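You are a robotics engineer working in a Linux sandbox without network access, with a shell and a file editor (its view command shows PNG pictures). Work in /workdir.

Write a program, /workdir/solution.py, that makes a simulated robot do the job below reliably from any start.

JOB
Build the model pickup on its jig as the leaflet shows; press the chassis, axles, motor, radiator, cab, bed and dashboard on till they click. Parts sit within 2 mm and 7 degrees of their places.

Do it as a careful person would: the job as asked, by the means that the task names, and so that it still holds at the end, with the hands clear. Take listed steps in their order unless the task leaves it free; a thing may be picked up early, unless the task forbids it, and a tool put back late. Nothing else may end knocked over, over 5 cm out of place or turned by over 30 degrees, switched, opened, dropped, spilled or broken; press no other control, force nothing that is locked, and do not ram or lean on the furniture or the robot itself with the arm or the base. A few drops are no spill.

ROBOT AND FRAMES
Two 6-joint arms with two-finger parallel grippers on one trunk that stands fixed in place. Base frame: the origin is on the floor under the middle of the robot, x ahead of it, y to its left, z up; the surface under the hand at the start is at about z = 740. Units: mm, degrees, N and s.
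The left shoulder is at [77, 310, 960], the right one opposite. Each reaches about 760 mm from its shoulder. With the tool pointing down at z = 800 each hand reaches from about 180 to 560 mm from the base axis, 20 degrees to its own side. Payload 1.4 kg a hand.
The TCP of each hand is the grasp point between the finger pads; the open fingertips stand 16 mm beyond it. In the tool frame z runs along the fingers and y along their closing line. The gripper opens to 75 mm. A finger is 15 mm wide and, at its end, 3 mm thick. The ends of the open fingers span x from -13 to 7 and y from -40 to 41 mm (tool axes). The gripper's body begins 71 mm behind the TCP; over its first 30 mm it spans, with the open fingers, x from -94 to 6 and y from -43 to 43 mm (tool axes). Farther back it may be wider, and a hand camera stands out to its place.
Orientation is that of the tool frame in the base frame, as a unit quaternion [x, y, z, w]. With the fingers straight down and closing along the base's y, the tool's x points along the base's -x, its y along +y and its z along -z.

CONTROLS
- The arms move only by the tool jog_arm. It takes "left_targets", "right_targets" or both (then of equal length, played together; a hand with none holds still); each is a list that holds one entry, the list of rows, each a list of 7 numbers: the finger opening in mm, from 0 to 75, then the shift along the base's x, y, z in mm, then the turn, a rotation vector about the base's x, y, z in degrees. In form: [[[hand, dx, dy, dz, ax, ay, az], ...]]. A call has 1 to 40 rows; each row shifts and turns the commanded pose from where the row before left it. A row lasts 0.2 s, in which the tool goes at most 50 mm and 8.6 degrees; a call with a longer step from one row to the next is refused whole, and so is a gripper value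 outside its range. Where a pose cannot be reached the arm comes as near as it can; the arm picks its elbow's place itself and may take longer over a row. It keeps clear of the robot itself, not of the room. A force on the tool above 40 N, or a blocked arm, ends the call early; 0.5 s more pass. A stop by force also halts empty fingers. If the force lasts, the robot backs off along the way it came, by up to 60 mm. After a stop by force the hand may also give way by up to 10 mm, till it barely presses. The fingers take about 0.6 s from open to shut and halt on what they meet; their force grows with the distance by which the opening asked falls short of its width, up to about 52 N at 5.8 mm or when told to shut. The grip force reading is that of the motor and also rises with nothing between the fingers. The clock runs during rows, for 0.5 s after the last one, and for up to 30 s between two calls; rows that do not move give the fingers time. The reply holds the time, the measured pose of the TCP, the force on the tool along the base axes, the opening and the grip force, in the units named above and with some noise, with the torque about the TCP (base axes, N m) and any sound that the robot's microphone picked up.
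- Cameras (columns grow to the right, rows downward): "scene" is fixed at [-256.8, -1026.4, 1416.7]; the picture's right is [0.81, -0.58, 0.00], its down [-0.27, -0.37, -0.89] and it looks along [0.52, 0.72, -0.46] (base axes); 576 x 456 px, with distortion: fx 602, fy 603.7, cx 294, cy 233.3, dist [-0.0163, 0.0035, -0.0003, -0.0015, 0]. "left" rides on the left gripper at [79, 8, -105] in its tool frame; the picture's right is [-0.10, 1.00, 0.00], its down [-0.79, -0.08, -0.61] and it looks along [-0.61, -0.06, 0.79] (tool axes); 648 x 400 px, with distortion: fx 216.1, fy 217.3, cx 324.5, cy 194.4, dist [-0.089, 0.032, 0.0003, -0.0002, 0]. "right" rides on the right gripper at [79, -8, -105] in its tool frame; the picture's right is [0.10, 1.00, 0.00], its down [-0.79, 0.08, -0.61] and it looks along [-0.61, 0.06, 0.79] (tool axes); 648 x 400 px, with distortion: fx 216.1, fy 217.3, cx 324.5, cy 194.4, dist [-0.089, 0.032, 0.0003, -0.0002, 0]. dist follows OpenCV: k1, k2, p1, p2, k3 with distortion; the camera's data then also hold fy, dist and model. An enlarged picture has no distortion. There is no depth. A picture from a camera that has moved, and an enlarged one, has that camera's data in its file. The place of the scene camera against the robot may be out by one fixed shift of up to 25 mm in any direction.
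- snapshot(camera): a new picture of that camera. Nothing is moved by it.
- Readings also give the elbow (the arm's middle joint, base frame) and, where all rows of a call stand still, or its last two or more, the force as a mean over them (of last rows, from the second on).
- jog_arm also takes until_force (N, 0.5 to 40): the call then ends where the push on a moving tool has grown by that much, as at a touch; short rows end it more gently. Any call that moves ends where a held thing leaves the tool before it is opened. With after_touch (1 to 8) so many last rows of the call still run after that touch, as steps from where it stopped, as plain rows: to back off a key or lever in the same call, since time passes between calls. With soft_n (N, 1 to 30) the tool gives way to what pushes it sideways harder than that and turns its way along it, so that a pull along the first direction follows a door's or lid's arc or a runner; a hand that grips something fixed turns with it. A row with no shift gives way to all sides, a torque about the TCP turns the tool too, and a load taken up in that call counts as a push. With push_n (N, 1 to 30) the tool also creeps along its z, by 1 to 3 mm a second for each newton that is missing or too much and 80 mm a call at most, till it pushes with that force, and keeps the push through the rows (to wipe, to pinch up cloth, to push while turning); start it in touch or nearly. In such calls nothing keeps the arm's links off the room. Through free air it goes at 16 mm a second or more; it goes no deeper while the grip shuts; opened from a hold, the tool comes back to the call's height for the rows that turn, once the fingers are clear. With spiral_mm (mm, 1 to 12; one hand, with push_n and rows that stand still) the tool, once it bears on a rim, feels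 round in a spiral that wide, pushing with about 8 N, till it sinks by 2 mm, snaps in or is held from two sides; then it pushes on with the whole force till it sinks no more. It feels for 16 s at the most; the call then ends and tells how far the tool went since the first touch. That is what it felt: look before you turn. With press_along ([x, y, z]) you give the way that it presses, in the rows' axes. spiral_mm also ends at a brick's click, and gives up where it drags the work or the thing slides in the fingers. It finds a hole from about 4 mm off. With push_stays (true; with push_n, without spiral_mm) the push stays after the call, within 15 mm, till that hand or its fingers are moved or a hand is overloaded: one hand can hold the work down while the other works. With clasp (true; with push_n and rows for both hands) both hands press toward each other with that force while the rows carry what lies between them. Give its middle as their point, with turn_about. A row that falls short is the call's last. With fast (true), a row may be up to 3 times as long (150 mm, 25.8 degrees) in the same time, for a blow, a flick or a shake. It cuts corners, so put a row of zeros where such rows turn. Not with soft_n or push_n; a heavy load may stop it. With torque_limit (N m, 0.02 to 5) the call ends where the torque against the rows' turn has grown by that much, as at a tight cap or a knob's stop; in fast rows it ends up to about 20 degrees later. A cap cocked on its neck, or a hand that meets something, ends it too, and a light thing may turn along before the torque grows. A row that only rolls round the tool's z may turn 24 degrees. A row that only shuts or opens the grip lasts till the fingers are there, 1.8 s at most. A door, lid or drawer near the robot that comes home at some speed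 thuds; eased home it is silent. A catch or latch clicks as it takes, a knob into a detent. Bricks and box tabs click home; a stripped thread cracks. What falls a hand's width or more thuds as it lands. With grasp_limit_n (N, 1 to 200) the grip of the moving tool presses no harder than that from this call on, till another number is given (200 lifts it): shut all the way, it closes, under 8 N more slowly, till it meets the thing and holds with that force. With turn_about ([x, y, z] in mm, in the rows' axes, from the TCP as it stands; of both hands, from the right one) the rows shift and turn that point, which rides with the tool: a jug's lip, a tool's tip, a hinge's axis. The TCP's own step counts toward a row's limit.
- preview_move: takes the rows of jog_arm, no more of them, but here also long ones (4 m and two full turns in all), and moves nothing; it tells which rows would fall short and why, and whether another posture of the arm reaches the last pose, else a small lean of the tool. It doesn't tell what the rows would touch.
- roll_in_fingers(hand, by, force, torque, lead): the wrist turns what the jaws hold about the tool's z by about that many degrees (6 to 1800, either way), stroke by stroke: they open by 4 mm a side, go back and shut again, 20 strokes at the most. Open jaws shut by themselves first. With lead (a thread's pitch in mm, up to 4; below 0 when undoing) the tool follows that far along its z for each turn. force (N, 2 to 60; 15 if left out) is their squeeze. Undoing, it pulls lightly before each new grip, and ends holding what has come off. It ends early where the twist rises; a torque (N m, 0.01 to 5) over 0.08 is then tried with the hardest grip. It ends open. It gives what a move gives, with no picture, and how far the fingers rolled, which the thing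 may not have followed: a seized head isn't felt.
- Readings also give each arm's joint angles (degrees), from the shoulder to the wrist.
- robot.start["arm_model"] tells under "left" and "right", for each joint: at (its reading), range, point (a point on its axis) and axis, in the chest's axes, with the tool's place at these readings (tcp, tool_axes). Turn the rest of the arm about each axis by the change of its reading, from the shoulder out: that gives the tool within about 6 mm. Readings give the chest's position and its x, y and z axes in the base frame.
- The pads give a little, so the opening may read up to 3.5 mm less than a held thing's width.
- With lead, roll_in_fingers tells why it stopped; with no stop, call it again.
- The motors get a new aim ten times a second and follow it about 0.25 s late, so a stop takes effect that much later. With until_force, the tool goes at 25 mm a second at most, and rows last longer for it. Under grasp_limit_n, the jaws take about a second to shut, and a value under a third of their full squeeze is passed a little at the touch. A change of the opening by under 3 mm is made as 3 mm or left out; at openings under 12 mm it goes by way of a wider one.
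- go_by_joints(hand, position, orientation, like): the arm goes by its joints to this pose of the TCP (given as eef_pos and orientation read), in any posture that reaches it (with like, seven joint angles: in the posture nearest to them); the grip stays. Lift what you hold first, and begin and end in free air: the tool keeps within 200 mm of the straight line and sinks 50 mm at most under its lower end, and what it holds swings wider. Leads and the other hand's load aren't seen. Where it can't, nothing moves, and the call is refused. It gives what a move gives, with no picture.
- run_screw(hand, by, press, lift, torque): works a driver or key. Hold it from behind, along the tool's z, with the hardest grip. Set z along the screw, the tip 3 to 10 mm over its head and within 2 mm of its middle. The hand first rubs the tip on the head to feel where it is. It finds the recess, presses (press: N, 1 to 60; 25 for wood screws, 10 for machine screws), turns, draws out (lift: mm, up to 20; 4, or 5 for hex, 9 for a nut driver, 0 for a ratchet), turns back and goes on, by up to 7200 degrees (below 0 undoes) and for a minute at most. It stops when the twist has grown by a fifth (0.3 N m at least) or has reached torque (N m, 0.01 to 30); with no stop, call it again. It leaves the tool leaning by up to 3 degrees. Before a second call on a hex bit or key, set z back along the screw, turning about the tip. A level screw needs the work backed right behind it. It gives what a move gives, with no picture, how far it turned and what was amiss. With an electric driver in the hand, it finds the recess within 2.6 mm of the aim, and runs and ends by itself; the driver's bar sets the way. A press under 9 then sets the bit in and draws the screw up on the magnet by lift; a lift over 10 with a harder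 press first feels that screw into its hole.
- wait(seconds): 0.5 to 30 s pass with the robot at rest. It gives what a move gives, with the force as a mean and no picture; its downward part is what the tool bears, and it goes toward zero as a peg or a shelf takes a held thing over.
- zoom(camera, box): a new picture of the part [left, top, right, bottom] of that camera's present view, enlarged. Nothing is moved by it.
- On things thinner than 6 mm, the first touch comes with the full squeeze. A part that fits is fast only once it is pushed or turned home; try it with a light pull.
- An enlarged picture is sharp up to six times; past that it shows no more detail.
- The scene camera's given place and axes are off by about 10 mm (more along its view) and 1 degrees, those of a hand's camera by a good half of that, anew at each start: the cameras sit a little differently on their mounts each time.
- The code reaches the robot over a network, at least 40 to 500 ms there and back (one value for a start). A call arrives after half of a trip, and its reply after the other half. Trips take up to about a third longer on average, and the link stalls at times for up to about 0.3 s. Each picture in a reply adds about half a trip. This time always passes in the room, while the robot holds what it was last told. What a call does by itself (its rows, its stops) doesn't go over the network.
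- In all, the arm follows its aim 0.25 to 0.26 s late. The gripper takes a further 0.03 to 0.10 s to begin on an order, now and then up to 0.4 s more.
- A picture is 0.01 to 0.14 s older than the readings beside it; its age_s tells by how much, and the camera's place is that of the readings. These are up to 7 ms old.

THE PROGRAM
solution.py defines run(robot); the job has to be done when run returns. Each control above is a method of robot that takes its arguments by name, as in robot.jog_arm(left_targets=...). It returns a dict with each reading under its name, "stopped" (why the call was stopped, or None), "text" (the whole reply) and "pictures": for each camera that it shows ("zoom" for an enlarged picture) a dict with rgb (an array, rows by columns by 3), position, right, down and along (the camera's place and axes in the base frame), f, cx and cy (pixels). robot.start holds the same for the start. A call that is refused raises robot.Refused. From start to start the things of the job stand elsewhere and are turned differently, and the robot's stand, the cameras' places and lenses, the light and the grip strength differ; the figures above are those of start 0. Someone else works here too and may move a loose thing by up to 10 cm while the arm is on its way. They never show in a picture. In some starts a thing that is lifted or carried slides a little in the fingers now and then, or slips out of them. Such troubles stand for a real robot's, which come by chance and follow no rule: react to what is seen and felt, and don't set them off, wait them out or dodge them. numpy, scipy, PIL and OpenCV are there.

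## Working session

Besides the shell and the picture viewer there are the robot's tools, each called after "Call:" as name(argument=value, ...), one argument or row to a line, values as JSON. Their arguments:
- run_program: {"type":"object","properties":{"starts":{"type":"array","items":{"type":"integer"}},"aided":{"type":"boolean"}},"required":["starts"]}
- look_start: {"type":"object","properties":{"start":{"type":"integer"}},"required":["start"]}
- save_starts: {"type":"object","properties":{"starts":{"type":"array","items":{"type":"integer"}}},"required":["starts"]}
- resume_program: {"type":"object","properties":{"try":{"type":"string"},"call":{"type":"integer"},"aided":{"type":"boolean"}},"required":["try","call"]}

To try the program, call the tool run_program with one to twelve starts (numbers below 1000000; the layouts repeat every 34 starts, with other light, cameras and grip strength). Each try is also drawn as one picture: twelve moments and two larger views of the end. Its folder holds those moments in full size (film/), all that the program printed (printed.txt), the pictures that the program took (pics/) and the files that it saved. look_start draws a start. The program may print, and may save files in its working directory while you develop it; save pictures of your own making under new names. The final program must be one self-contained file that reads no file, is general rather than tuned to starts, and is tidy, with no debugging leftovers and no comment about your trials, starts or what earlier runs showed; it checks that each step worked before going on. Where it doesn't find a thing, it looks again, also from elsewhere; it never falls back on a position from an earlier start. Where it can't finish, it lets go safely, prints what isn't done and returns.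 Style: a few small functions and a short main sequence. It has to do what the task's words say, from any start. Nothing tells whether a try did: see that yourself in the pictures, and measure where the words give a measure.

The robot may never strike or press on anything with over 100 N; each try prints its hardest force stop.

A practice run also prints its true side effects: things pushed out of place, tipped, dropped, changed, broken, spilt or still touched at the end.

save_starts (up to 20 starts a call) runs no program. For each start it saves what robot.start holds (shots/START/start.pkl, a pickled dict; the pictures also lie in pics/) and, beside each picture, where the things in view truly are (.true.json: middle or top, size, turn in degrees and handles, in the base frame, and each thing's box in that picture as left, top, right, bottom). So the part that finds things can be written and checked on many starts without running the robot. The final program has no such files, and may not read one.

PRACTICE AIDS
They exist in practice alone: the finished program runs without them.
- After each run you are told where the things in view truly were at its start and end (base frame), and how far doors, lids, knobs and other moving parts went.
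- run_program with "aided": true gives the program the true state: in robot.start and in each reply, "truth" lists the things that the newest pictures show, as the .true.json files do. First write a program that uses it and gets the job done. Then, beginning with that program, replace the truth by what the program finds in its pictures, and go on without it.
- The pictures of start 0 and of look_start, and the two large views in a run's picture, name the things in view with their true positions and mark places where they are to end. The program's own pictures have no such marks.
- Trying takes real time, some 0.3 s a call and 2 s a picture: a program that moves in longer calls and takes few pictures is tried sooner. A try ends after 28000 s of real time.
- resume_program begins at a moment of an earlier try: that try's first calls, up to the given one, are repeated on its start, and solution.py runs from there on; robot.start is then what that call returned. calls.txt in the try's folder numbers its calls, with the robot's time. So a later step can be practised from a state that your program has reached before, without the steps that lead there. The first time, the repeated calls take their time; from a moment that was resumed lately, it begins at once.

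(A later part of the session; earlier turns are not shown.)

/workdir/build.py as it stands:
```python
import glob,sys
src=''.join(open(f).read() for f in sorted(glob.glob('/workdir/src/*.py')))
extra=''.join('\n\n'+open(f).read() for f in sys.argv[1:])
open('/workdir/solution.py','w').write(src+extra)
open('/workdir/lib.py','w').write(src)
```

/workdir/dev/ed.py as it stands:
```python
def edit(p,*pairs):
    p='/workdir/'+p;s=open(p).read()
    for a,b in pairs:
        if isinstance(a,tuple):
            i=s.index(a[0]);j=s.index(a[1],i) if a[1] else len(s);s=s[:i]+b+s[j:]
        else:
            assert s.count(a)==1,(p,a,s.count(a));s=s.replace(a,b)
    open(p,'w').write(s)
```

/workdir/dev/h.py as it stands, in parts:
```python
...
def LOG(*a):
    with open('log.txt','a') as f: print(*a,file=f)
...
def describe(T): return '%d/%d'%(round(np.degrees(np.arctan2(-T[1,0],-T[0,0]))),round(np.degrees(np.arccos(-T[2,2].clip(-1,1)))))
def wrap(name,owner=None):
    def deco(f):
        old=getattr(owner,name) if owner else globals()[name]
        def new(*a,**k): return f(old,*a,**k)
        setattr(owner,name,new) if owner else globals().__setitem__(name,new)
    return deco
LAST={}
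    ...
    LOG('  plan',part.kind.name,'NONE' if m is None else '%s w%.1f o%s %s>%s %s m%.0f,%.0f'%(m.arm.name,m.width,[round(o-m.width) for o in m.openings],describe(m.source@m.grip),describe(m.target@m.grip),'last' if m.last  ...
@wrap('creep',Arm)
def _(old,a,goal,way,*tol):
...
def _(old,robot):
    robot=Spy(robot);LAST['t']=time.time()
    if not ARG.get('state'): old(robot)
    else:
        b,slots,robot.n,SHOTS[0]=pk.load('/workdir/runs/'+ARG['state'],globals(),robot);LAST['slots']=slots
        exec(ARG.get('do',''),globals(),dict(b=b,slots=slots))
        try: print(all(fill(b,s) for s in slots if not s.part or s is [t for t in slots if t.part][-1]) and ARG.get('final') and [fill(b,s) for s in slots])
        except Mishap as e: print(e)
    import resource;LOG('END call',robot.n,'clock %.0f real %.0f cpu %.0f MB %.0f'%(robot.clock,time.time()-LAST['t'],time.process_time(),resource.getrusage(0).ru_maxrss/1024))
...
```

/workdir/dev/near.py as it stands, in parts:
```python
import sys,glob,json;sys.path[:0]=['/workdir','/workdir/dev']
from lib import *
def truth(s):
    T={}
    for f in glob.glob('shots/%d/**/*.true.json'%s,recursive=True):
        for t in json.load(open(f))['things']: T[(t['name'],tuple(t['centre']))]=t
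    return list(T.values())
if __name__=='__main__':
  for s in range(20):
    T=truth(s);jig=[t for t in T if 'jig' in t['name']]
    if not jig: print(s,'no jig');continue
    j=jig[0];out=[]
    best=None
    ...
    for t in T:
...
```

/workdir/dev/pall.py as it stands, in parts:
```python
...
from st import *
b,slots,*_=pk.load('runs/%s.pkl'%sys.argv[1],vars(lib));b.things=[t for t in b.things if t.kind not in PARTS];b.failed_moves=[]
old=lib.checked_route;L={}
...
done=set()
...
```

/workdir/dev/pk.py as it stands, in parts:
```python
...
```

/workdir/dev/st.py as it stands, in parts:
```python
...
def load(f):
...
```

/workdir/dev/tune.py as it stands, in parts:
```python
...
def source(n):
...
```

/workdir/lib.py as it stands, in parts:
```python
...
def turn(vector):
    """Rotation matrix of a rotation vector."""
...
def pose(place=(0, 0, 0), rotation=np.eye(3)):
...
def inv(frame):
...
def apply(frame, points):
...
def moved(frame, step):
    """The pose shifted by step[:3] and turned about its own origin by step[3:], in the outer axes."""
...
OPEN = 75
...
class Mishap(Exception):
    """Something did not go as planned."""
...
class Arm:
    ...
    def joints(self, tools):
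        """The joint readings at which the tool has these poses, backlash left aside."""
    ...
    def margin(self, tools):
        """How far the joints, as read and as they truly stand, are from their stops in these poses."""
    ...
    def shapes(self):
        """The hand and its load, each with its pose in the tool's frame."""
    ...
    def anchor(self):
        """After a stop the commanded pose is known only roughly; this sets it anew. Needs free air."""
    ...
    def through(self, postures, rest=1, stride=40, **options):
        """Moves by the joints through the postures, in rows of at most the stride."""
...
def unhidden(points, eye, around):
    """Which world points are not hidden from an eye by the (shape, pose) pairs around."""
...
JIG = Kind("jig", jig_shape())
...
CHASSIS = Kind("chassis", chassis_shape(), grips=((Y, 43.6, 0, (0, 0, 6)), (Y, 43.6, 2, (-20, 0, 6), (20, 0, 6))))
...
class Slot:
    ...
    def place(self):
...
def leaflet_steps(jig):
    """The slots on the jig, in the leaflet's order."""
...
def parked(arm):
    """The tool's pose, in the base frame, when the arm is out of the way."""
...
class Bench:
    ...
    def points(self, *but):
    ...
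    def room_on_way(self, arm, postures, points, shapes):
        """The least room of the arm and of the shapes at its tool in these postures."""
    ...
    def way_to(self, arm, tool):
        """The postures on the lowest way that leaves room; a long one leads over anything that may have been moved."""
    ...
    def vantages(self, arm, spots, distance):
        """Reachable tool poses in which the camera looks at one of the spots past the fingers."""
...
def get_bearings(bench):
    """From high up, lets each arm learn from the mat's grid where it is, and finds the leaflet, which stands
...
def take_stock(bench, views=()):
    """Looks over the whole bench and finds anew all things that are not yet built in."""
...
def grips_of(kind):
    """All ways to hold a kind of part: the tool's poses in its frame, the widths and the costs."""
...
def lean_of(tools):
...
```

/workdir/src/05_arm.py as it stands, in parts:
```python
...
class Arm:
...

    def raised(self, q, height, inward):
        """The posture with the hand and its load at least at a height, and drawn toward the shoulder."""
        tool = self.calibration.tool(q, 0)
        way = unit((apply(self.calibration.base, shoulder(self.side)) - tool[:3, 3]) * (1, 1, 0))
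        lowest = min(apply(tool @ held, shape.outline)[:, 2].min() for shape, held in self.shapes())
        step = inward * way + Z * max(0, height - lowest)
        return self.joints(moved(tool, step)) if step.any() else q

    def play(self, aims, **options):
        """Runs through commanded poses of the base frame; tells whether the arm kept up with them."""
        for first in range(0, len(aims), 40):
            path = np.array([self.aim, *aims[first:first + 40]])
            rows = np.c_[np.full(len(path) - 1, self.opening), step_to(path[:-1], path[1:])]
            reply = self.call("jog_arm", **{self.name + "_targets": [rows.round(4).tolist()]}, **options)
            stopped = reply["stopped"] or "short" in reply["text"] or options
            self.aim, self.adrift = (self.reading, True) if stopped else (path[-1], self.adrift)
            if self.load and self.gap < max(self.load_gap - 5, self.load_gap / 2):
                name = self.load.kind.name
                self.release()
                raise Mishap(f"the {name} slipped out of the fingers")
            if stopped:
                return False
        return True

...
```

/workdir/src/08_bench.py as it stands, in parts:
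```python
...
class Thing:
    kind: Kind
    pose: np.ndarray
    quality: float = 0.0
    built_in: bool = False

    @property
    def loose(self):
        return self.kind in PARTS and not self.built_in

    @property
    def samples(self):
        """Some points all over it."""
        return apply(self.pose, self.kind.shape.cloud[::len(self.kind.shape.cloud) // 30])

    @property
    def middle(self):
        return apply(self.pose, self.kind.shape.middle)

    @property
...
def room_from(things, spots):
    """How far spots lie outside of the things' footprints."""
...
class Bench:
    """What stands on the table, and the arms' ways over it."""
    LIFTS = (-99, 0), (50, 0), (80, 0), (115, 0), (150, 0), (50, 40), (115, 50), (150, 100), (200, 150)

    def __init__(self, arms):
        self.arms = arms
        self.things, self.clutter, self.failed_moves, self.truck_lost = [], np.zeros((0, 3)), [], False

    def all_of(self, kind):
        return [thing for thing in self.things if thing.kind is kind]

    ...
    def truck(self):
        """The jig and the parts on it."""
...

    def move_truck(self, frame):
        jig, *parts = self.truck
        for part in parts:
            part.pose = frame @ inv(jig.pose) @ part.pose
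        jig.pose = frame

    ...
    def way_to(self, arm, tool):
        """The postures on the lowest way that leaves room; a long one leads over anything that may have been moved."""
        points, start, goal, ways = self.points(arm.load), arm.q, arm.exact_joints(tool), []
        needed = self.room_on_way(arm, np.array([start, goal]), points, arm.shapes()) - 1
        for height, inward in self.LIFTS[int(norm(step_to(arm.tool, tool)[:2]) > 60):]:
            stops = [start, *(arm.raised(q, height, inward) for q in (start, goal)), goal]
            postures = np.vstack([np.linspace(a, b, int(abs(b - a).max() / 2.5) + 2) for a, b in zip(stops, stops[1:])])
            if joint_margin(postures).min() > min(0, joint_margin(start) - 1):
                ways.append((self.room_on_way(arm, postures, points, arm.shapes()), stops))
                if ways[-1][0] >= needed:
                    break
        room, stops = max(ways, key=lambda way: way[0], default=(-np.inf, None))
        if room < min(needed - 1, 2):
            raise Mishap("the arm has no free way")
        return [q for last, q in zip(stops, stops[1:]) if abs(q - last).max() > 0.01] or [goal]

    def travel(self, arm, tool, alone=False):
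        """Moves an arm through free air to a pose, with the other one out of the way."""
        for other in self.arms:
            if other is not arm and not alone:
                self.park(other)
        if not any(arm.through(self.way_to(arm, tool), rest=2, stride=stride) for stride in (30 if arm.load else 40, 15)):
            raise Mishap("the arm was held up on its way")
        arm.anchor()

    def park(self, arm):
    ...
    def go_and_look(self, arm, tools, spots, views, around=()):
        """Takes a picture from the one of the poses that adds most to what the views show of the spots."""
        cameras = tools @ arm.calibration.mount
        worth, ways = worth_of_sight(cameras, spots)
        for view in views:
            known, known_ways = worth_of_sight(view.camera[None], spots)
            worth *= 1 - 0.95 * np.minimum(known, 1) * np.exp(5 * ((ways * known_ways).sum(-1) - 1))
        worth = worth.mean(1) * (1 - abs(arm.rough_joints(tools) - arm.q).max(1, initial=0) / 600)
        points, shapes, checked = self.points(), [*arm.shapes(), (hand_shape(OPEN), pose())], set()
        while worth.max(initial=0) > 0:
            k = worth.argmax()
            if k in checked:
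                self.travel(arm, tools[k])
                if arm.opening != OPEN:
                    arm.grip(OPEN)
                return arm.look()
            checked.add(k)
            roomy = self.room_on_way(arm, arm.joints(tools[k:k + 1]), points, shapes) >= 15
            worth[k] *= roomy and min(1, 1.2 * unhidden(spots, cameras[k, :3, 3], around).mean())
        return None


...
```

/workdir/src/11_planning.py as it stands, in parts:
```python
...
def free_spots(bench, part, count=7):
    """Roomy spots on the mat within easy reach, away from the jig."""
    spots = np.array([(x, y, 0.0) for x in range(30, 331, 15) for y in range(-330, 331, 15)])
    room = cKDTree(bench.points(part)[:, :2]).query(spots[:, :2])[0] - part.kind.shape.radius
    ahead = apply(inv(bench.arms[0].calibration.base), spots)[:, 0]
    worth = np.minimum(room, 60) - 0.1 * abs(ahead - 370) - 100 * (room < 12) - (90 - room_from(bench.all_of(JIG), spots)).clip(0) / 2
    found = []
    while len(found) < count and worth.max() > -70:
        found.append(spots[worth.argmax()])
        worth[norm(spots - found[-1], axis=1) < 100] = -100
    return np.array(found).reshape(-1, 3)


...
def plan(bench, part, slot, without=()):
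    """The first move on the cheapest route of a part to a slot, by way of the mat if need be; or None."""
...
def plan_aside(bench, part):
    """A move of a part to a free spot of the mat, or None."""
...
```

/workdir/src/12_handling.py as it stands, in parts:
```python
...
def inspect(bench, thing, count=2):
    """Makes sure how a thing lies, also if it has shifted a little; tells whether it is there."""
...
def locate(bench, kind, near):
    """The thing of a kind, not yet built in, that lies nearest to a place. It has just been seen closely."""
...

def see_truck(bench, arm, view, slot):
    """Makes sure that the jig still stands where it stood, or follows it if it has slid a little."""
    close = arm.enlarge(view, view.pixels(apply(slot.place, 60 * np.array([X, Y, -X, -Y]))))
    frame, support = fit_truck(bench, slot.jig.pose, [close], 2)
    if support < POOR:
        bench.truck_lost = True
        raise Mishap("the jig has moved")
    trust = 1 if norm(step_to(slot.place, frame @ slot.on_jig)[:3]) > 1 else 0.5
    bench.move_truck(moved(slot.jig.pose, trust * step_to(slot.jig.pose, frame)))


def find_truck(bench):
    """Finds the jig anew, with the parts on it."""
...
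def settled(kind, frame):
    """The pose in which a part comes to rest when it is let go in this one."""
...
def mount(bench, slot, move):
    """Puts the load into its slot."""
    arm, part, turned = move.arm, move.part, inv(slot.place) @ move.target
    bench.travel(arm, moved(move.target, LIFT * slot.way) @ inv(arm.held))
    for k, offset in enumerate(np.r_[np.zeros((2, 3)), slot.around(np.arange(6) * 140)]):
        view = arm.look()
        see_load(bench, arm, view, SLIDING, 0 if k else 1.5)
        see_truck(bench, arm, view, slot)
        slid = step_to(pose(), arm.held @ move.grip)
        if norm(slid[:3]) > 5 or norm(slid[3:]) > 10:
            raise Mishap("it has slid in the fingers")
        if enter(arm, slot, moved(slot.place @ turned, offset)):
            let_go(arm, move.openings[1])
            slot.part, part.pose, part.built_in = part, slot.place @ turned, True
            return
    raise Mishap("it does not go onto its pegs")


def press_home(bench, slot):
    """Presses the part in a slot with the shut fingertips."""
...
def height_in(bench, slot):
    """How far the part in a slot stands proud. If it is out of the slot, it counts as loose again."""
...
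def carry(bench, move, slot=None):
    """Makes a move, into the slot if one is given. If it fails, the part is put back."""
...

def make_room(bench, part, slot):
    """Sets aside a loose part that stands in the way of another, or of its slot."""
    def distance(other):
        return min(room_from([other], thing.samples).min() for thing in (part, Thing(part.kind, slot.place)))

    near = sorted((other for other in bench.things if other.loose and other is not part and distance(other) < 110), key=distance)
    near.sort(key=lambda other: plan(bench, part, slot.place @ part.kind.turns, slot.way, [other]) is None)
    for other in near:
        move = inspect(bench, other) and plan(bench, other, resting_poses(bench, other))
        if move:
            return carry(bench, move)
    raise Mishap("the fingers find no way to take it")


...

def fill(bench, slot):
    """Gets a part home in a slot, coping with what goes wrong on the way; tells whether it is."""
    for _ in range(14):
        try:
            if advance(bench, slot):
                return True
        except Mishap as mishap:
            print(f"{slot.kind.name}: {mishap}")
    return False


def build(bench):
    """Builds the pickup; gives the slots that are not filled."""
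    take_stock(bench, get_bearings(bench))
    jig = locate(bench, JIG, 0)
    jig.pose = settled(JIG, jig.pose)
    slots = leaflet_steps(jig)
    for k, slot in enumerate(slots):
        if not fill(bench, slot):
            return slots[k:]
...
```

```bash
cd /workdir; export OMP_NUM_THREADS=1 OPENBLAS_NUM_THREADS=1; grep -h "inspect.*radiator" runs/040*/log.txt | cut -c1-90; cat dev/st.py | head -12; ls runs/040_start44/s0*.pkl | head -3;  ls runs/040_start48/s0*.pkl | head -3; ls runs/040_start51/s0*.pkl | head -3
cat > dev/ways.py <<'E'
"""random pose pairs for way_to: ways.py RUN/sNNNN count"""
import sys;sys.path[:0]=['/workdir','/workdir/dev']
from st import *
b,slots,*_=pk.load('runs/%s.pkl'%sys.argv[1],vars(lib));rng=np.random.default_rng(0)
print('base',b.arms[0].calibration.base[:3,3])
res=[];t0=time.time()
for a in b.arms:
    a.opening=a.gap=OPEN;a.last_sight=(np.zeros(6),np.zeros(6));P=[];pts=b.points()
    things=[t for t in b.things if t.loose]
    for t in things:
        V=b.vantages(a,[t.middle],140+t.kind.shape.radius)
        for k in rng.permutation(len(V))[:4]:
            if b.room_on_way(a,a.joints(V[k:k+1]),pts,a.shapes())>=15: P.append(V[k])
        G=(t.pose@grips_of(t.kind)[0]@pose(-35*Z));G=G[(a.margin(G)>2)&(lean_of(G)<60)]
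        for k in rng.permutation(len(G))[:4]:
            if b.room_on_way(a,a.joints(G[k:k+1]),pts,a.shapes())>=3: P.append(G[k])
    P.append(a.calibration.base@parked(a))
    for _ in range(int(sys.argv[2])):
        i,j=rng.choice(len(P),2,replace=False);a.q=a.joints(P[i])
        try:
            W=b.way_to(a,P[j]);W=[a.q]+W;post=np.vstack([np.linspace(x,y,int(abs(y-x).max()/2.5)+2) for x,y in zip(W,W[1:])])
            need=b.room_on_way(a,np.array([W[0],W[-1]]),pts,a.shapes())
            res.append((b.room_on_way(a,post,pts,a.shapes())-need,len(post)))
        except Mishap: res.append((-99,0));print('  none',a.name,apply(inv(a.calibration.base),P[i][:3,3]).round(),a.q.round(),apply(inv(a.calibration.base),P[j][:3,3]).round(),a.joints(P[j]).round())
R=np.array(res);print('n',len(R),'none',(R[:,0]==-99).sum(),'tight',((R[:,0]<-1.5)&(R[:,0]>-99)).sum(),'len',R[:,1].mean().round(),'%.2fs each'%((time.time()-t0)/len(R)))
E
```

```text
  inspect 56 radiator True q0.78 [ 77.7 184.8   7.2] up0.00 [-0.1  0.5  0.4  0.2  0.4 -0.4
  inspect 60 radiator False q0.78 [  31.1 -209.8   20.4] up1.00 [0. 0. 0. 0. 0. 0.] 2 view
  inspect 62 radiator True q0.54 [  -6.5 -258.4   19.1] up0.95 [-0.3  0.2 -0.4 -0.6  0.3  
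  inspect 66 radiator True q0.54 [  30.1 -208.5   20.5] up1.00 [-0.8  1.1  0.1  0.7  0.7  
  inspect 60 radiator True q0.72 [ 95.9 168.2   7.2] up0.00 [ 0.1  0.5  0.4  0.3 -0.2 -0.1
  inspect 64 radiator True q0.49 [ 40.9 -43.8  21.2] up1.00 [  -2.4    0.6    0.8    0.9  
  inspect 66 radiator True q0.49 [ 40.9 -43.5  20.5] up1.00 [ -0.5   0.6  -0.7  -0.4   1.2
  inspect 55 radiator True q0.71 [304.3 -40.5   7.1] up0.00 [ 0.2  0.2  0.2 -0.9  0.5 -0.7
  inspect 59 radiator True q0.63 [ 177.9 -331.3    6.8] up0.01 [-0.8  0.2  0.1  0.4  0.1 -
  inspect 64 radiator True q0.49 [ 179.2 -332.5   20. ] up1.00 [-2.7 -5.  -0.4  0.9 -0.7  
  inspect 50 radiator False q0.68 [ 33.8 175.1   6.9] up-0.00 [0. 0. 0. 0. 0. 0.] 2 views 
  inspect 50 radiator True q0.62 [187.5 146.6   7.2] up0.00 [-0.3  0.5  0.3 -0.2 -0.2  0. 
  inspect 55 radiator True q0.61 [187.5 146.7   7.2] up0.00 [-0.1  0.1 -0.1 -0.2 -0.1  0.1
  inspect 60 radiator True q0.61 [187.5 146.7   7.2] up0.00 [ 0.  -0.   0.  -0.   0.1 -0. 
  inspect 65 radiator True q0.62 [187.5 146.6   7.2] up0.00 [ 0.  -0.   0.   0.1 -0.1  0. 
  inspect 70 radiator True q0.62 [187.5 146.7   7.2] up0.00 [ 0.   0.  -0.1 -0.   0.1 -0.1
  inspect 75 radiator True q0.61 [187.5 146.7   7.2] up0.00 [-0.  -0.   0.   0.  -0.1  0. 
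  inspect 80 radiator True q0.61 [187.5 146.6   7.2] up0.00 [ 0.   0.   0.  -0.1 -0.1  0.1
  inspect 85 radiator True q0.62 [187.5 146.7   7.2] up0.00 [-0.   0.  -0.   0.1  0.  -0. 
  inspect 90 radiator True q0.60 [187.5 146.7   7.2] up0.00 [ 0. -0.  0. -0. -0.  0.] 2 vi
  inspect 95 radiator True q0.59 [187.5 146.6   7.2] up0.00 [-0.  -0.  -0.  -0.1 -0.1 -0. 
  inspect 100 radiator True q0.61 [187.5 146.7   7.2] up0.00 [ 0.   0.   0.   0.1 -0.  -0.
  inspect 105 radiator True q0.63 [187.5 146.7   7.2] up0.00 [-0.   0.  -0.  -0.1  0.   0.
  inspect 110 radiator True q0.60 [187.5 146.6   7.2] up0.00 [ 0.  -0.1 -0.1 -0.   0.1 -0.
  inspect 115 radiator True q0.60 [187.5 146.6   7.2] up0.00 [-0.   0.   0.  -0.  -0.1  0.
"""offline: redo take_stock's search on saved views. usage: st.py run/stockNNN.pkl ..."""
import sys,time,resource;sys.path[:0]=['/workdir','/workdir/dev']
import lib,pk
from lib import *
np.set_printoptions(precision=2,suppress=True,linewidth=200)
def load(f):
    V,b,was=pk.load('/workdir/runs/'+f,vars(lib));return pk.hands(V),b,was
def line(things): return '; '.join('%s q%d (%d,%d)%s'%(t.kind.name,100*t.quality,*t.middle[:2],'' if t.pose[2,2]>.99 else ' up%.2f'%t.pose[2,2]) for t in things)
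if __name__=='__main__':
    for f in sys.argv[1:]:
        V,b,was=load(f);t=time.time();old=b.things;b.things=list(was) if 'stock001' not in f else [find_leaflet(V[:10])]
        lib.look_over=lambda *a:V
runs/040_start44/s0158.pkl
runs/040_start44/s0172.pkl
runs/040_start44/s0176.pkl
runs/040_start48/s0157.pkl
runs/040_start48/s0221.pkl
runs/040_start48/s0272.pkl
runs/040_start51/s0155.pkl
runs/040_start51/s0188.pkl
runs/040_start51/s0232.pkl
```

```bash
cd /workdir; export OMP_NUM_THREADS=1 OPENBLAS_NUM_THREADS=1; for s in 040_start44/s0158 040_start51/s0155; do python dev/ways.py $s 100; done
```

```text
base [-219.5    87.12 -752.66]
n 200 none 0 tight 0 len 36.0 0.16s each
base [-166.92   44.12 -750.86]
  none right [ 271. -131.  879.] [ 11.  -1. 141.  35.  58. 102.] [212. -93. 830.] [ 32.   8. 138.  34.  42. -88.]
  none left [ 472. -264.  785.] [ 52.  76.  43.  -0.  73. -11.] [ 250.  430. 1000.] [-30.  -4. 103.  77.  91. -31.]
n 200 none 2 tight 1 len 39.0 0.15s each
```

```bash
cd /workdir; export OMP_NUM_THREADS=1 OPENBLAS_NUM_THREADS=1; python - <<'E'
import sys;sys.path.insert(0,'dev')
from ed import edit
edit('src/05_arm.py',(('    def raised(self','    def play(self'),'''    def raised(self, q, height, share):
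        """The posture with the hand and its load at least at a height, and a share of the way to where it has most play."""
        tool = self.calibration.tool(q, 0)
        way = (apply(self.calibration.base, (330, -230 * self.side, 900)) - tool[:3, 3]) * (1, 1, 0)
        lowest = min(apply(tool @ held, shape.outline)[:, 2].min() for shape, held in self.shapes())
        step = share * way + Z * max(0, height - lowest)
        return self.joints(moved(tool, step)) if step.any() else q

'''))
edit('src/08_bench.py',('    LIFTS = (-99, 0), (50, 0), (80, 0), (115, 0), (150, 0), (50, 40), (115, 50), (150, 100), (200, 150)',
'    LIFTS = ((-99, 0), *itertools.product((50, 80, 115, 150), (0, 0.2)), *itertools.product((80, 130, 180), (0.4, 0.7, 1)))'),
('for height, inward in self.LIFTS','for height, share in self.LIFTS'),('arm.raised(q, height, inward)','arm.raised(q, height, share)'))
E
python build.py >/dev/null; for s in 040_start51/s0155 040_start48/s0157; do python dev/ways.py $s 400 & done; wait
```

```text
base [-166.92   44.12 -750.86]
n 800 none 0 tight 1 len 39.0 0.13s each
base [-166.71  -61.09 -752.23]
n 800 none 0 tight 0 len 37.0 0.13s each
```

```bash
cd /workdir; export OMP_NUM_THREADS=1 OPENBLAS_NUM_THREADS=1; python - <<'E'
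import sys;sys.path.insert(0,'dev')
from ed import edit
edit('src/08_bench.py',
('''        """The postures on the lowest way that leaves room; a long one leads over anything that may have been moved."""''',
 '''        """The postures on the lowest way that leaves room, or None. A long way leads over anything that may have been moved."""'''),
('''            raise Mishap("the arm has no free way")
        return [q for''','''            return None
        return [q for'''),
('''        if not any(arm.through(self.way_to(arm, tool), rest=2, stride=stride) for stride in (30 if arm.load else 40, 15)):
            raise Mishap("the arm was held up on its way")
        arm.anchor()
''','''        for stride in (30 if arm.load else 40, 15):
            way = self.way_to(arm, tool)
            if way and arm.through(way, rest=2, stride=stride):
                return arm.anchor()
        raise Mishap("the arm has no free way")
'''),
('''            if k in checked:
                self.travel''','''            if k in checked and self.way_to(arm, tools[k]):
                self.travel'''),
('''            checked.add(k)
            roomy = self.room_on_way(arm, arm.joints(tools[k:k + 1]), points, shapes) >= 15
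            worth[k] *= roomy and min(1, 1.2 * unhidden(spots, cameras[k, :3, 3], around).mean())
''','''            roomy = k not in checked and self.room_on_way(arm, arm.joints(tools[k:k + 1]), points, shapes) >= 15
            worth[k] *= roomy and min(1, 1.2 * unhidden(spots, cameras[k, :3, 3], around).mean())
            checked.add(k)
'''),
('''        self.things, self.clutter, self.failed_moves, self.truck_lost = [], np.zeros((0, 3)), [], False
''','''        self.things, self.clutter, self.slots = [], np.zeros((0, 3)), []
        self.failed_moves, self.truck_lost = [], False
'''),
('''    def move_truck(self''','''    @property
    def model(self):
        """The parts as they are to stand."""
        return [Thing(slot.kind, slot.place) for slot in self.slots]

    def move_truck(self'''))
edit('src/11_planning.py',
('''    """Roomy spots on the mat within easy reach, away from the jig."""''','''    """Roomy spots on the mat within easy reach, away from the truck."""'''),
('''    room = cKDTree(bench.points(part)[:, :2]).query(spots[:, :2])[0] - part.kind.shape.radius
''','''    room = np.minimum(cKDTree(bench.points(part)[:, :2]).query(spots[:, :2])[0], room_from(bench.model, spots) - 12) - part.kind.shape.radius
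'''),
(''' - 100 * (room < 12) - (90 - room_from(bench.all_of(JIG), spots)).clip(0) / 2''',''' - 100 * (room < 12)'''))
edit('src/12_handling.py',
('''    """Makes sure that the jig still stands where it stood, or follows it if it has slid a little."""
''','''    """Makes sure that the jig still stands where it stood, or follows it if it has slid a little."""
    if slot.kind is CHASSIS and not (slot.part and slot.part.built_in):
        return
'''),
('''    arm, part, turned = move.arm, move.part, inv(slot.place) @ move.target
''','''    arm, turned = move.arm, inv(slot.place) @ move.target
'''),
('''            slot.part, part.pose, part.built_in = part, slot.place @ turned, True
            return
    raise''','''            slot.part = move.part
            return
    bench.truck_lost = True
    raise'''),
('''        see_truck(bench, arm, view, slot)
        frame, support = fit_here''','''        see_truck(bench, arm, view, slot)
        part.pose = slot.place
        frame, support = fit_here'''),
(('def make_room','def fill'),'''def set_aside(bench, part):
    """Moves a loose part to a free spot; tells whether there was a way to."""
    move = inspect(bench, part) and plan_aside(bench, part)
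    if move:
        carry(bench, move)
    return bool(move)


def clear_site(bench):
    """Sets aside the parts that the truck would shut in before it is their turn."""
    for part in [thing for thing in bench.things if thing.loose]:
        earlier = bench.model[:[slot.kind for slot in bench.slots].index(part.kind)]
        if room_from(earlier, apply(part.pose, part.kind.shape.outline)).min() < 18:
            attempt(set_aside, bench, part)


def make_room(bench, part, slot):
    """Sets aside a loose part that stands in the way of another, or of its slot."""
    def distance(other):
        return min(room_from([other], thing.samples).min() for thing in (part, Thing(part.kind, slot.place)))

    near = sorted((other for other in bench.things if other.loose and other is not part and distance(other) < 130), key=distance)
    needed = next((near[:k + 1] for k in range(len(near)) if plan(bench, part, slot, near[:k + 1])), [])
    if not any(set_aside(bench, other) for other in [*needed[::-1], part]):
        raise Mishap("the fingers find no way to take it")


def advance(bench, slot):
    """Does the next thing that it takes to fill a slot; tells whether its part is home."""
    if bench.truck_lost:
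        find_truck(bench)
    elif slot.part is None:
        part = locate(bench, slot.kind, slot.place[:3, 3])
        move = plan(bench, part, slot)
        if move:
            carry(bench, move, slot if move.last else None)
        else:
            make_room(bench, part, slot)
    else:
        slot.part.pose = slot.place
        slot.part.built_in = slot.clicked or height_in(bench, slot) < 1.4 and (not slot.clicks or slot.presses >= 3)
        if slot.part.built_in:
            return True
        press_home(bench, slot)
    return False


def attempt(step, bench, subject):
    """Takes a step with a part or a slot, and tells of a mishap."""
    try:
        return step(bench, subject)
    except Mishap as mishap:
        print(f"{subject.kind.name}: {mishap}")


'''),
(('def fill','def run'),'''def fill(bench, slot):
    """Gets a part home in a slot, coping with what goes wrong on the way; tells whether it is."""
    return any(attempt(advance, bench, slot) for _ in range(16))


def build(bench):
    """Builds the pickup; gives the slots that are not filled."""
    take_stock(bench, get_bearings(bench))
    jig = locate(bench, JIG, 0)
    jig.pose = settled(JIG, jig.pose)
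    bench.slots = leaflet_steps(jig)
    clear_site(bench)
    for k, slot in enumerate(bench.slots):
        if not fill(bench, slot):
            return bench.slots[k:]
    return [slot for slot in bench.slots if not fill(bench, slot)]


'''))
edit('dev/h.py',("@wrap('creep',Arm)","""@wrap('plan_aside')
def _(old,bench,part):
    m=old(bench,part);LOG('  aside',part.kind.name,'NONE' if m is None else '%s w%.1f %s>%s %s'%(m.arm.name,m.width,describe(m.source@m.grip),describe(m.target@m.grip),m.target[:2,3]));return m
@wrap('set_aside')
def _(old,b,part):
    LAST['b']=b
    try: return old(b,part)
    except Mishap as e: LOG('  MISHAP aside',b.arms[0].robot.n,e);raise
@wrap('creep',Arm)"""),("LAST['slots']=slots\n","LAST['slots']=b.slots=slots\n"))
E
grep -n "FLEX\|def height_in" src/12_handling.py | head; grep -h "height_in" runs/037*/log.txt runs/040*/log.txt | cut -c1-90 | head -50
```

```text
200:        return self.off @ self.slot.way + FLEX * self.force
204:        postures = self.arm.joints(moved(self.end, (height - FLEX * force) * self.slot.way + np.array(sway))) + self.lead
228:        self.arm.straight(moved(self.arm.tool, FLEX * self.force * self.slot.way))
288:def height_in(bench, slot):
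    fit 37 height_in q0.88 [-0.6  0.2  0.3  0.4  0.3 -0. ] 
    fit 44 height_in q0.84 [-0.7  0.2 -0.   0.  -0.1 -0.6] 
    fit 51 height_in q0.87 [-0.2  0.4 -0.1  0.4  0.2  0. ] 
    fit 89 height_in q0.76 [-0.1  0.1 -0.1 -0.4  1.3 -0.2] 
    fit 98 height_in q0.67 [-0.2 -0.3  0.5 -1.5  0.6  0.2] 
    fit 114 height_in q0.62 [-0.4  0.1 -0.2 -0.8  0.1 -0.2] 
    fit 126 height_in q0.74 [-0.4 -0.5  1.4 -0.2 -0.2  0.2] 
    fit 127 height_in q0.68 [-0.2  0.3  0.8  0.6 -0.5  0.1] 
    fit 134 height_in q0.67 [-0.5 -0.3  0.7 -0.6 -0.1  0.3] 
    fit 141 height_in q0.78 [-0.2  0.3  0.5 -0.2  0.2 -0.1] 
    fit 152 height_in q0.59 [-0.2  0.1 -0.4  0.4 -0.2 -0.1] 
    fit 25 height_in q0.80 [-0.8  0.1  0.1 -0.1  0.  -1.1] 
    fit 32 height_in q0.89 [-0.2  0.2 -0.1 -0.3 -0.1 -0.3] 
    fit 39 height_in q0.88 [ 0.1 -0.1 -0.2 -0.5 -0.1  0.6] 
    fit 50 height_in q0.83 [-0.1 -0.1 -0.2 -0.1  0.4 -0.4] 
    fit 82 height_in q0.70 [-0.2  0.1  0.1 -0.3  0.1  0. ] 
    fit 90 height_in q0.59 [-0.  -0.3 -0.1 -0.5  1.1  0.1] 
    fit 102 height_in q0.64 [-0.2  0.7  1.6 -1.1 -0.1  0.1] 
    fit 103 height_in q0.56 [-0.1  0.   0.3  0.7 -1.2 -0.7] 
    fit 115 height_in q0.72 [-0.2  0.3  0.9  0.3  0.1  0.1] 
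    fit 122 height_in q0.68 [-0.   0.1  0.4  0.1 -0.3 -0. ] 
    fit 133 height_in q0.77 [-0.   0.4  1.2  0.6 -1.  -0.2] 
    fit 134 height_in q0.52 [ 1.2  0.8  1.5 -0.3  1.6 -1.5] 
    fit 136 height_in q0.51 [ 1.  -0.3  1.5  0.3  0.1 -0.2] 
    fit 137 height_in q0.60 [ 1.7 -0.1  1.6 -2.1 -0.3 -0.1] 
    fit 139 height_in q0.56 [ 0.3 -0.5  2.7 -0.4  0.7 -0.4] 
    fit 140 height_in q0.59 [ 0.3 -0.8  3.7 -0.8 -0.  -0.8] 
  MISHAP 1301 the jig has moved ['height_in', 'see_truck']
  MISHAP 578 the jig has moved ['height_in', 'see_truck']
    fit 25 height_in q0.78 [-0.9  0.2  0.2 -0.1 -0.1 -0.2] 
    fit 32 height_in q0.88 [ 0.   0.1 -0.1  0.   0.1 -0.1] 
    fit 39 height_in q0.87 [-0.2 -0.1 -0.3 -0.1  0.1  0.1] 
    fit 50 height_in q0.82 [ 0.3  0.1 -0.4 -0.2  0.5 -0.2] 
    fit 90 height_in q0.75 [-0.  -0.1  0.1 -0.3  1.  -0.1] 
    fit 97 height_in q0.69 [-0.2 -0.3  0.3 -1.   0.4  0.7] 
    fit 25 height_in q0.79 [-0.6 -0.1  0.1  0.2 -0.3 -0.8] 
    fit 32 height_in q0.82 [ 0.1  0.4 -0.   0.3  0.2  0. ] 
    fit 39 height_in q0.82 [-0.7  0.3 -0.   0.2 -0.  -0.1] 
    fit 46 height_in q0.87 [ 1.  -0.3 -0.9 -0.1 -0.1  0.4] UNSURE
    fit 47 height_in q0.69 [ 1.6 -1.3 -0.6  1.3 -0.3 -0.1] 
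    fit 49 height_in q0.76 [ 0.2 -0.1 -0.1 -0.  -0.5  0.9] 
    fit 80 height_in q0.75 [-0.1 -0.   0.1 -0.4  1.  -0.1] 
    fit 87 height_in q0.70 [-0.2 -0.2  0.  -1.   0.2  0.1] 
    fit 23 height_in q0.79 [-0.4  0.2  0.   0.1 -0.1 -0.3] 
    fit 30 height_in q0.84 [-0.1  0.2  0.   0.2  0.1 -0. ] 
    fit 37 height_in q0.80 [-0.4 -0.1  0.  -0.  -0.  -0.3] 
    fit 44 height_in q0.83 [ 0.1  0.3 -0.2  0.2  0.2  0.1] 
    fit 23 height_in q0.79 [-0.5  0.2 -0.1 -0.  -0.4 -0.4] 
    fit 30 height_in q0.86 [0.3 0.3 0.1 0.1 0.  0.8] 
    fit 37 height_in q0.82 [-0.7 -0.   0.   0.  -0.1  0.1] 
```

```bash
cd /workdir; export OMP_NUM_THREADS=1 OPENBLAS_NUM_THREADS=1; python - <<'E'
import sys;sys.path.insert(0,'dev')
from ed import edit
edit('src/12_handling.py',
('''    """Makes sure that the jig still stands where it stood, or follows it if it has slid a little."""
    if slot.kind is CHASSIS and not (slot.part and slot.part.built_in):
''','''    """Makes sure that the jig still stands where it stood, or follows it if it has slid a little.
    The chassis hides too much of the bare jig for that."""
    if slot.kind is CHASSIS:
'''),('for other in [*needed[::-1], part])','for other in reversed(needed))'))
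E
echo '{"bad":6}' > dev/arg.json; python build.py; python build.py dev/h.py; python -m pyflakes lib.py 2>/dev/null | head; (python dev/pall.py 040_start51/s0442 radiator seat windshield bumper | cut -c1-600)& python dev/pall.py 040_start41/s0153 radiator | cut -c1-600; wait
```

```text
Traceback (most recent call last):
  File "/workdir/dev/pall.py", line 15, in <module>
    p=Thing(k,spin(2,40,(60,-150,0))@rest);m=plan(b,p,s);c,R=L['r']
                                             ~~~~^^^^^^^
  File "/workdir/lib.py", line 1857, in plan
    cost, route = checked_route(grip_costs, start, goal, *on_the_mat(bench, part, points))
                                                          ~~~~~~~~~~^^^^^^^^^^^^^^^^^^^^^
  File "/workdir/lib.py", line 1825, in on_the_mat
    kind, places = part.kind, spin(2, np.arange(0, 360, 30), free_spots(bench, part)[:, None]).reshape(-1, 1, 1, 4, 4)
                                                             ~~~~~~~~~~^^^^^^^^^^^^^
  File "/workdir/lib.py", line 1813, in free_spots
    room = np.minimum(cKDTree(bench.points(part)[:, :2]).query(spots[:, :2])[0], room_from(bench.model, spots) - 12) - part.kind.shape.radius
                                                                                           ^^^^^^^^^^^
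  File "/workdir/lib.py", line 1256, in model
    return [Thing(slot.kind, slot.place) for slot in self.slots]
                                                     ^^^^^^^^^^
AttributeError: 'Bench' object has no attribute 'slots'
Traceback (most recent call last):
  File "/workdir/dev/pall.py", line 15, in <module>
    p=Thing(k,spin(2,40,(60,-150,0))@rest);m=plan(b,p,s);c,R=L['r']
                                             ~~~~^^^^^^^
  File "/workdir/lib.py", line 1857, in plan
    cost, route = checked_route(grip_costs, start, goal, *on_the_mat(bench, part, points))
                                                          ~~~~~~~~~~^^^^^^^^^^^^^^^^^^^^^
  File "/workdir/lib.py", line 1825, in on_the_mat
    kind, places = part.kind, spin(2, np.arange(0, 360, 30), free_spots(bench, part)[:, None]).reshape(-1, 1, 1, 4, 4)
                                                             ~~~~~~~~~~^^^^^^^^^^^^^
  File "/workdir/lib.py", line 1813, in free_spots
    room = np.minimum(cKDTree(bench.points(part)[:, :2]).query(spots[:, :2])[0], room_from(bench.model, spots) - 12) - part.kind.shape.radius
                                                                                           ^^^^^^^^^^^
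  File "/workdir/lib.py", line 1256, in model
    return [Thing(slot.kind, slot.place) for slot in self.slots]
                                                     ^^^^^^^^^^
AttributeError: 'Bench' object has no attribute 'slots'
```

```bash
cd /workdir; export OMP_NUM_THREADS=1 OPENBLAS_NUM_THREADS=1; sed -i 's/b.failed_moves=\[\]/b.failed_moves=[];b.slots=slots/' dev/pall.py; (python dev/pall.py 040_start51/s0442 radiator seat windshield bumper | cut -c1-700 > /tmp/a.txt)& python dev/pall.py 040_start41/s0153 radiator | cut -c1-700; wait; cat /tmp/a.txt
```

```text
radiator 7s [0.0.1.] st18: 5 w9 30>30 | [1.0.-0.1] st61: NONE | [-1.0.0.] st60: 40 w35 1>1,w35 39>-38,w9 30>30
radiator 9s [0.0.1.] st18: 2 w9 10>10 | [1.0.-0.1] st61: NONE | [-1.0.0.] st60: 37 w35 1>1,w35 39>-38,w9 0>0
seat 37s [0.0.1.] st33: 1 w6 -5>-5 | [1.0.0.1] st46: 34 w22 -3>-3,w22 37>-30,w6 4>5 | [-0.80.-0.6] st41: 64 w22 20>0s-66,w6 -35>55 | [0.1.0.] st36: 13 w6 -35>55 | [0.-1.0.] st36: 35 w23 0>0,w6 34>-34,w6 4>5
windshield 11s [0.0.1.] st36: 3 w53 0>0 | [1.0.-0.2] st14: NONE | [0.1.0.] st11: 16 w11 -41>50
bumper 29s [0.0.1.] st42: 17 w11 0>0,w11 0>0 | [1.0.0.] st41: 40 w11 0>0,w66 -30>32,w11 0>0 | [-1.0.0.] st24: 27 w66 -10>52,w11 0>0 | [0.40.-0.9] st24: 47 w66 6>-33,w66 30>-32,w11 0>0
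```

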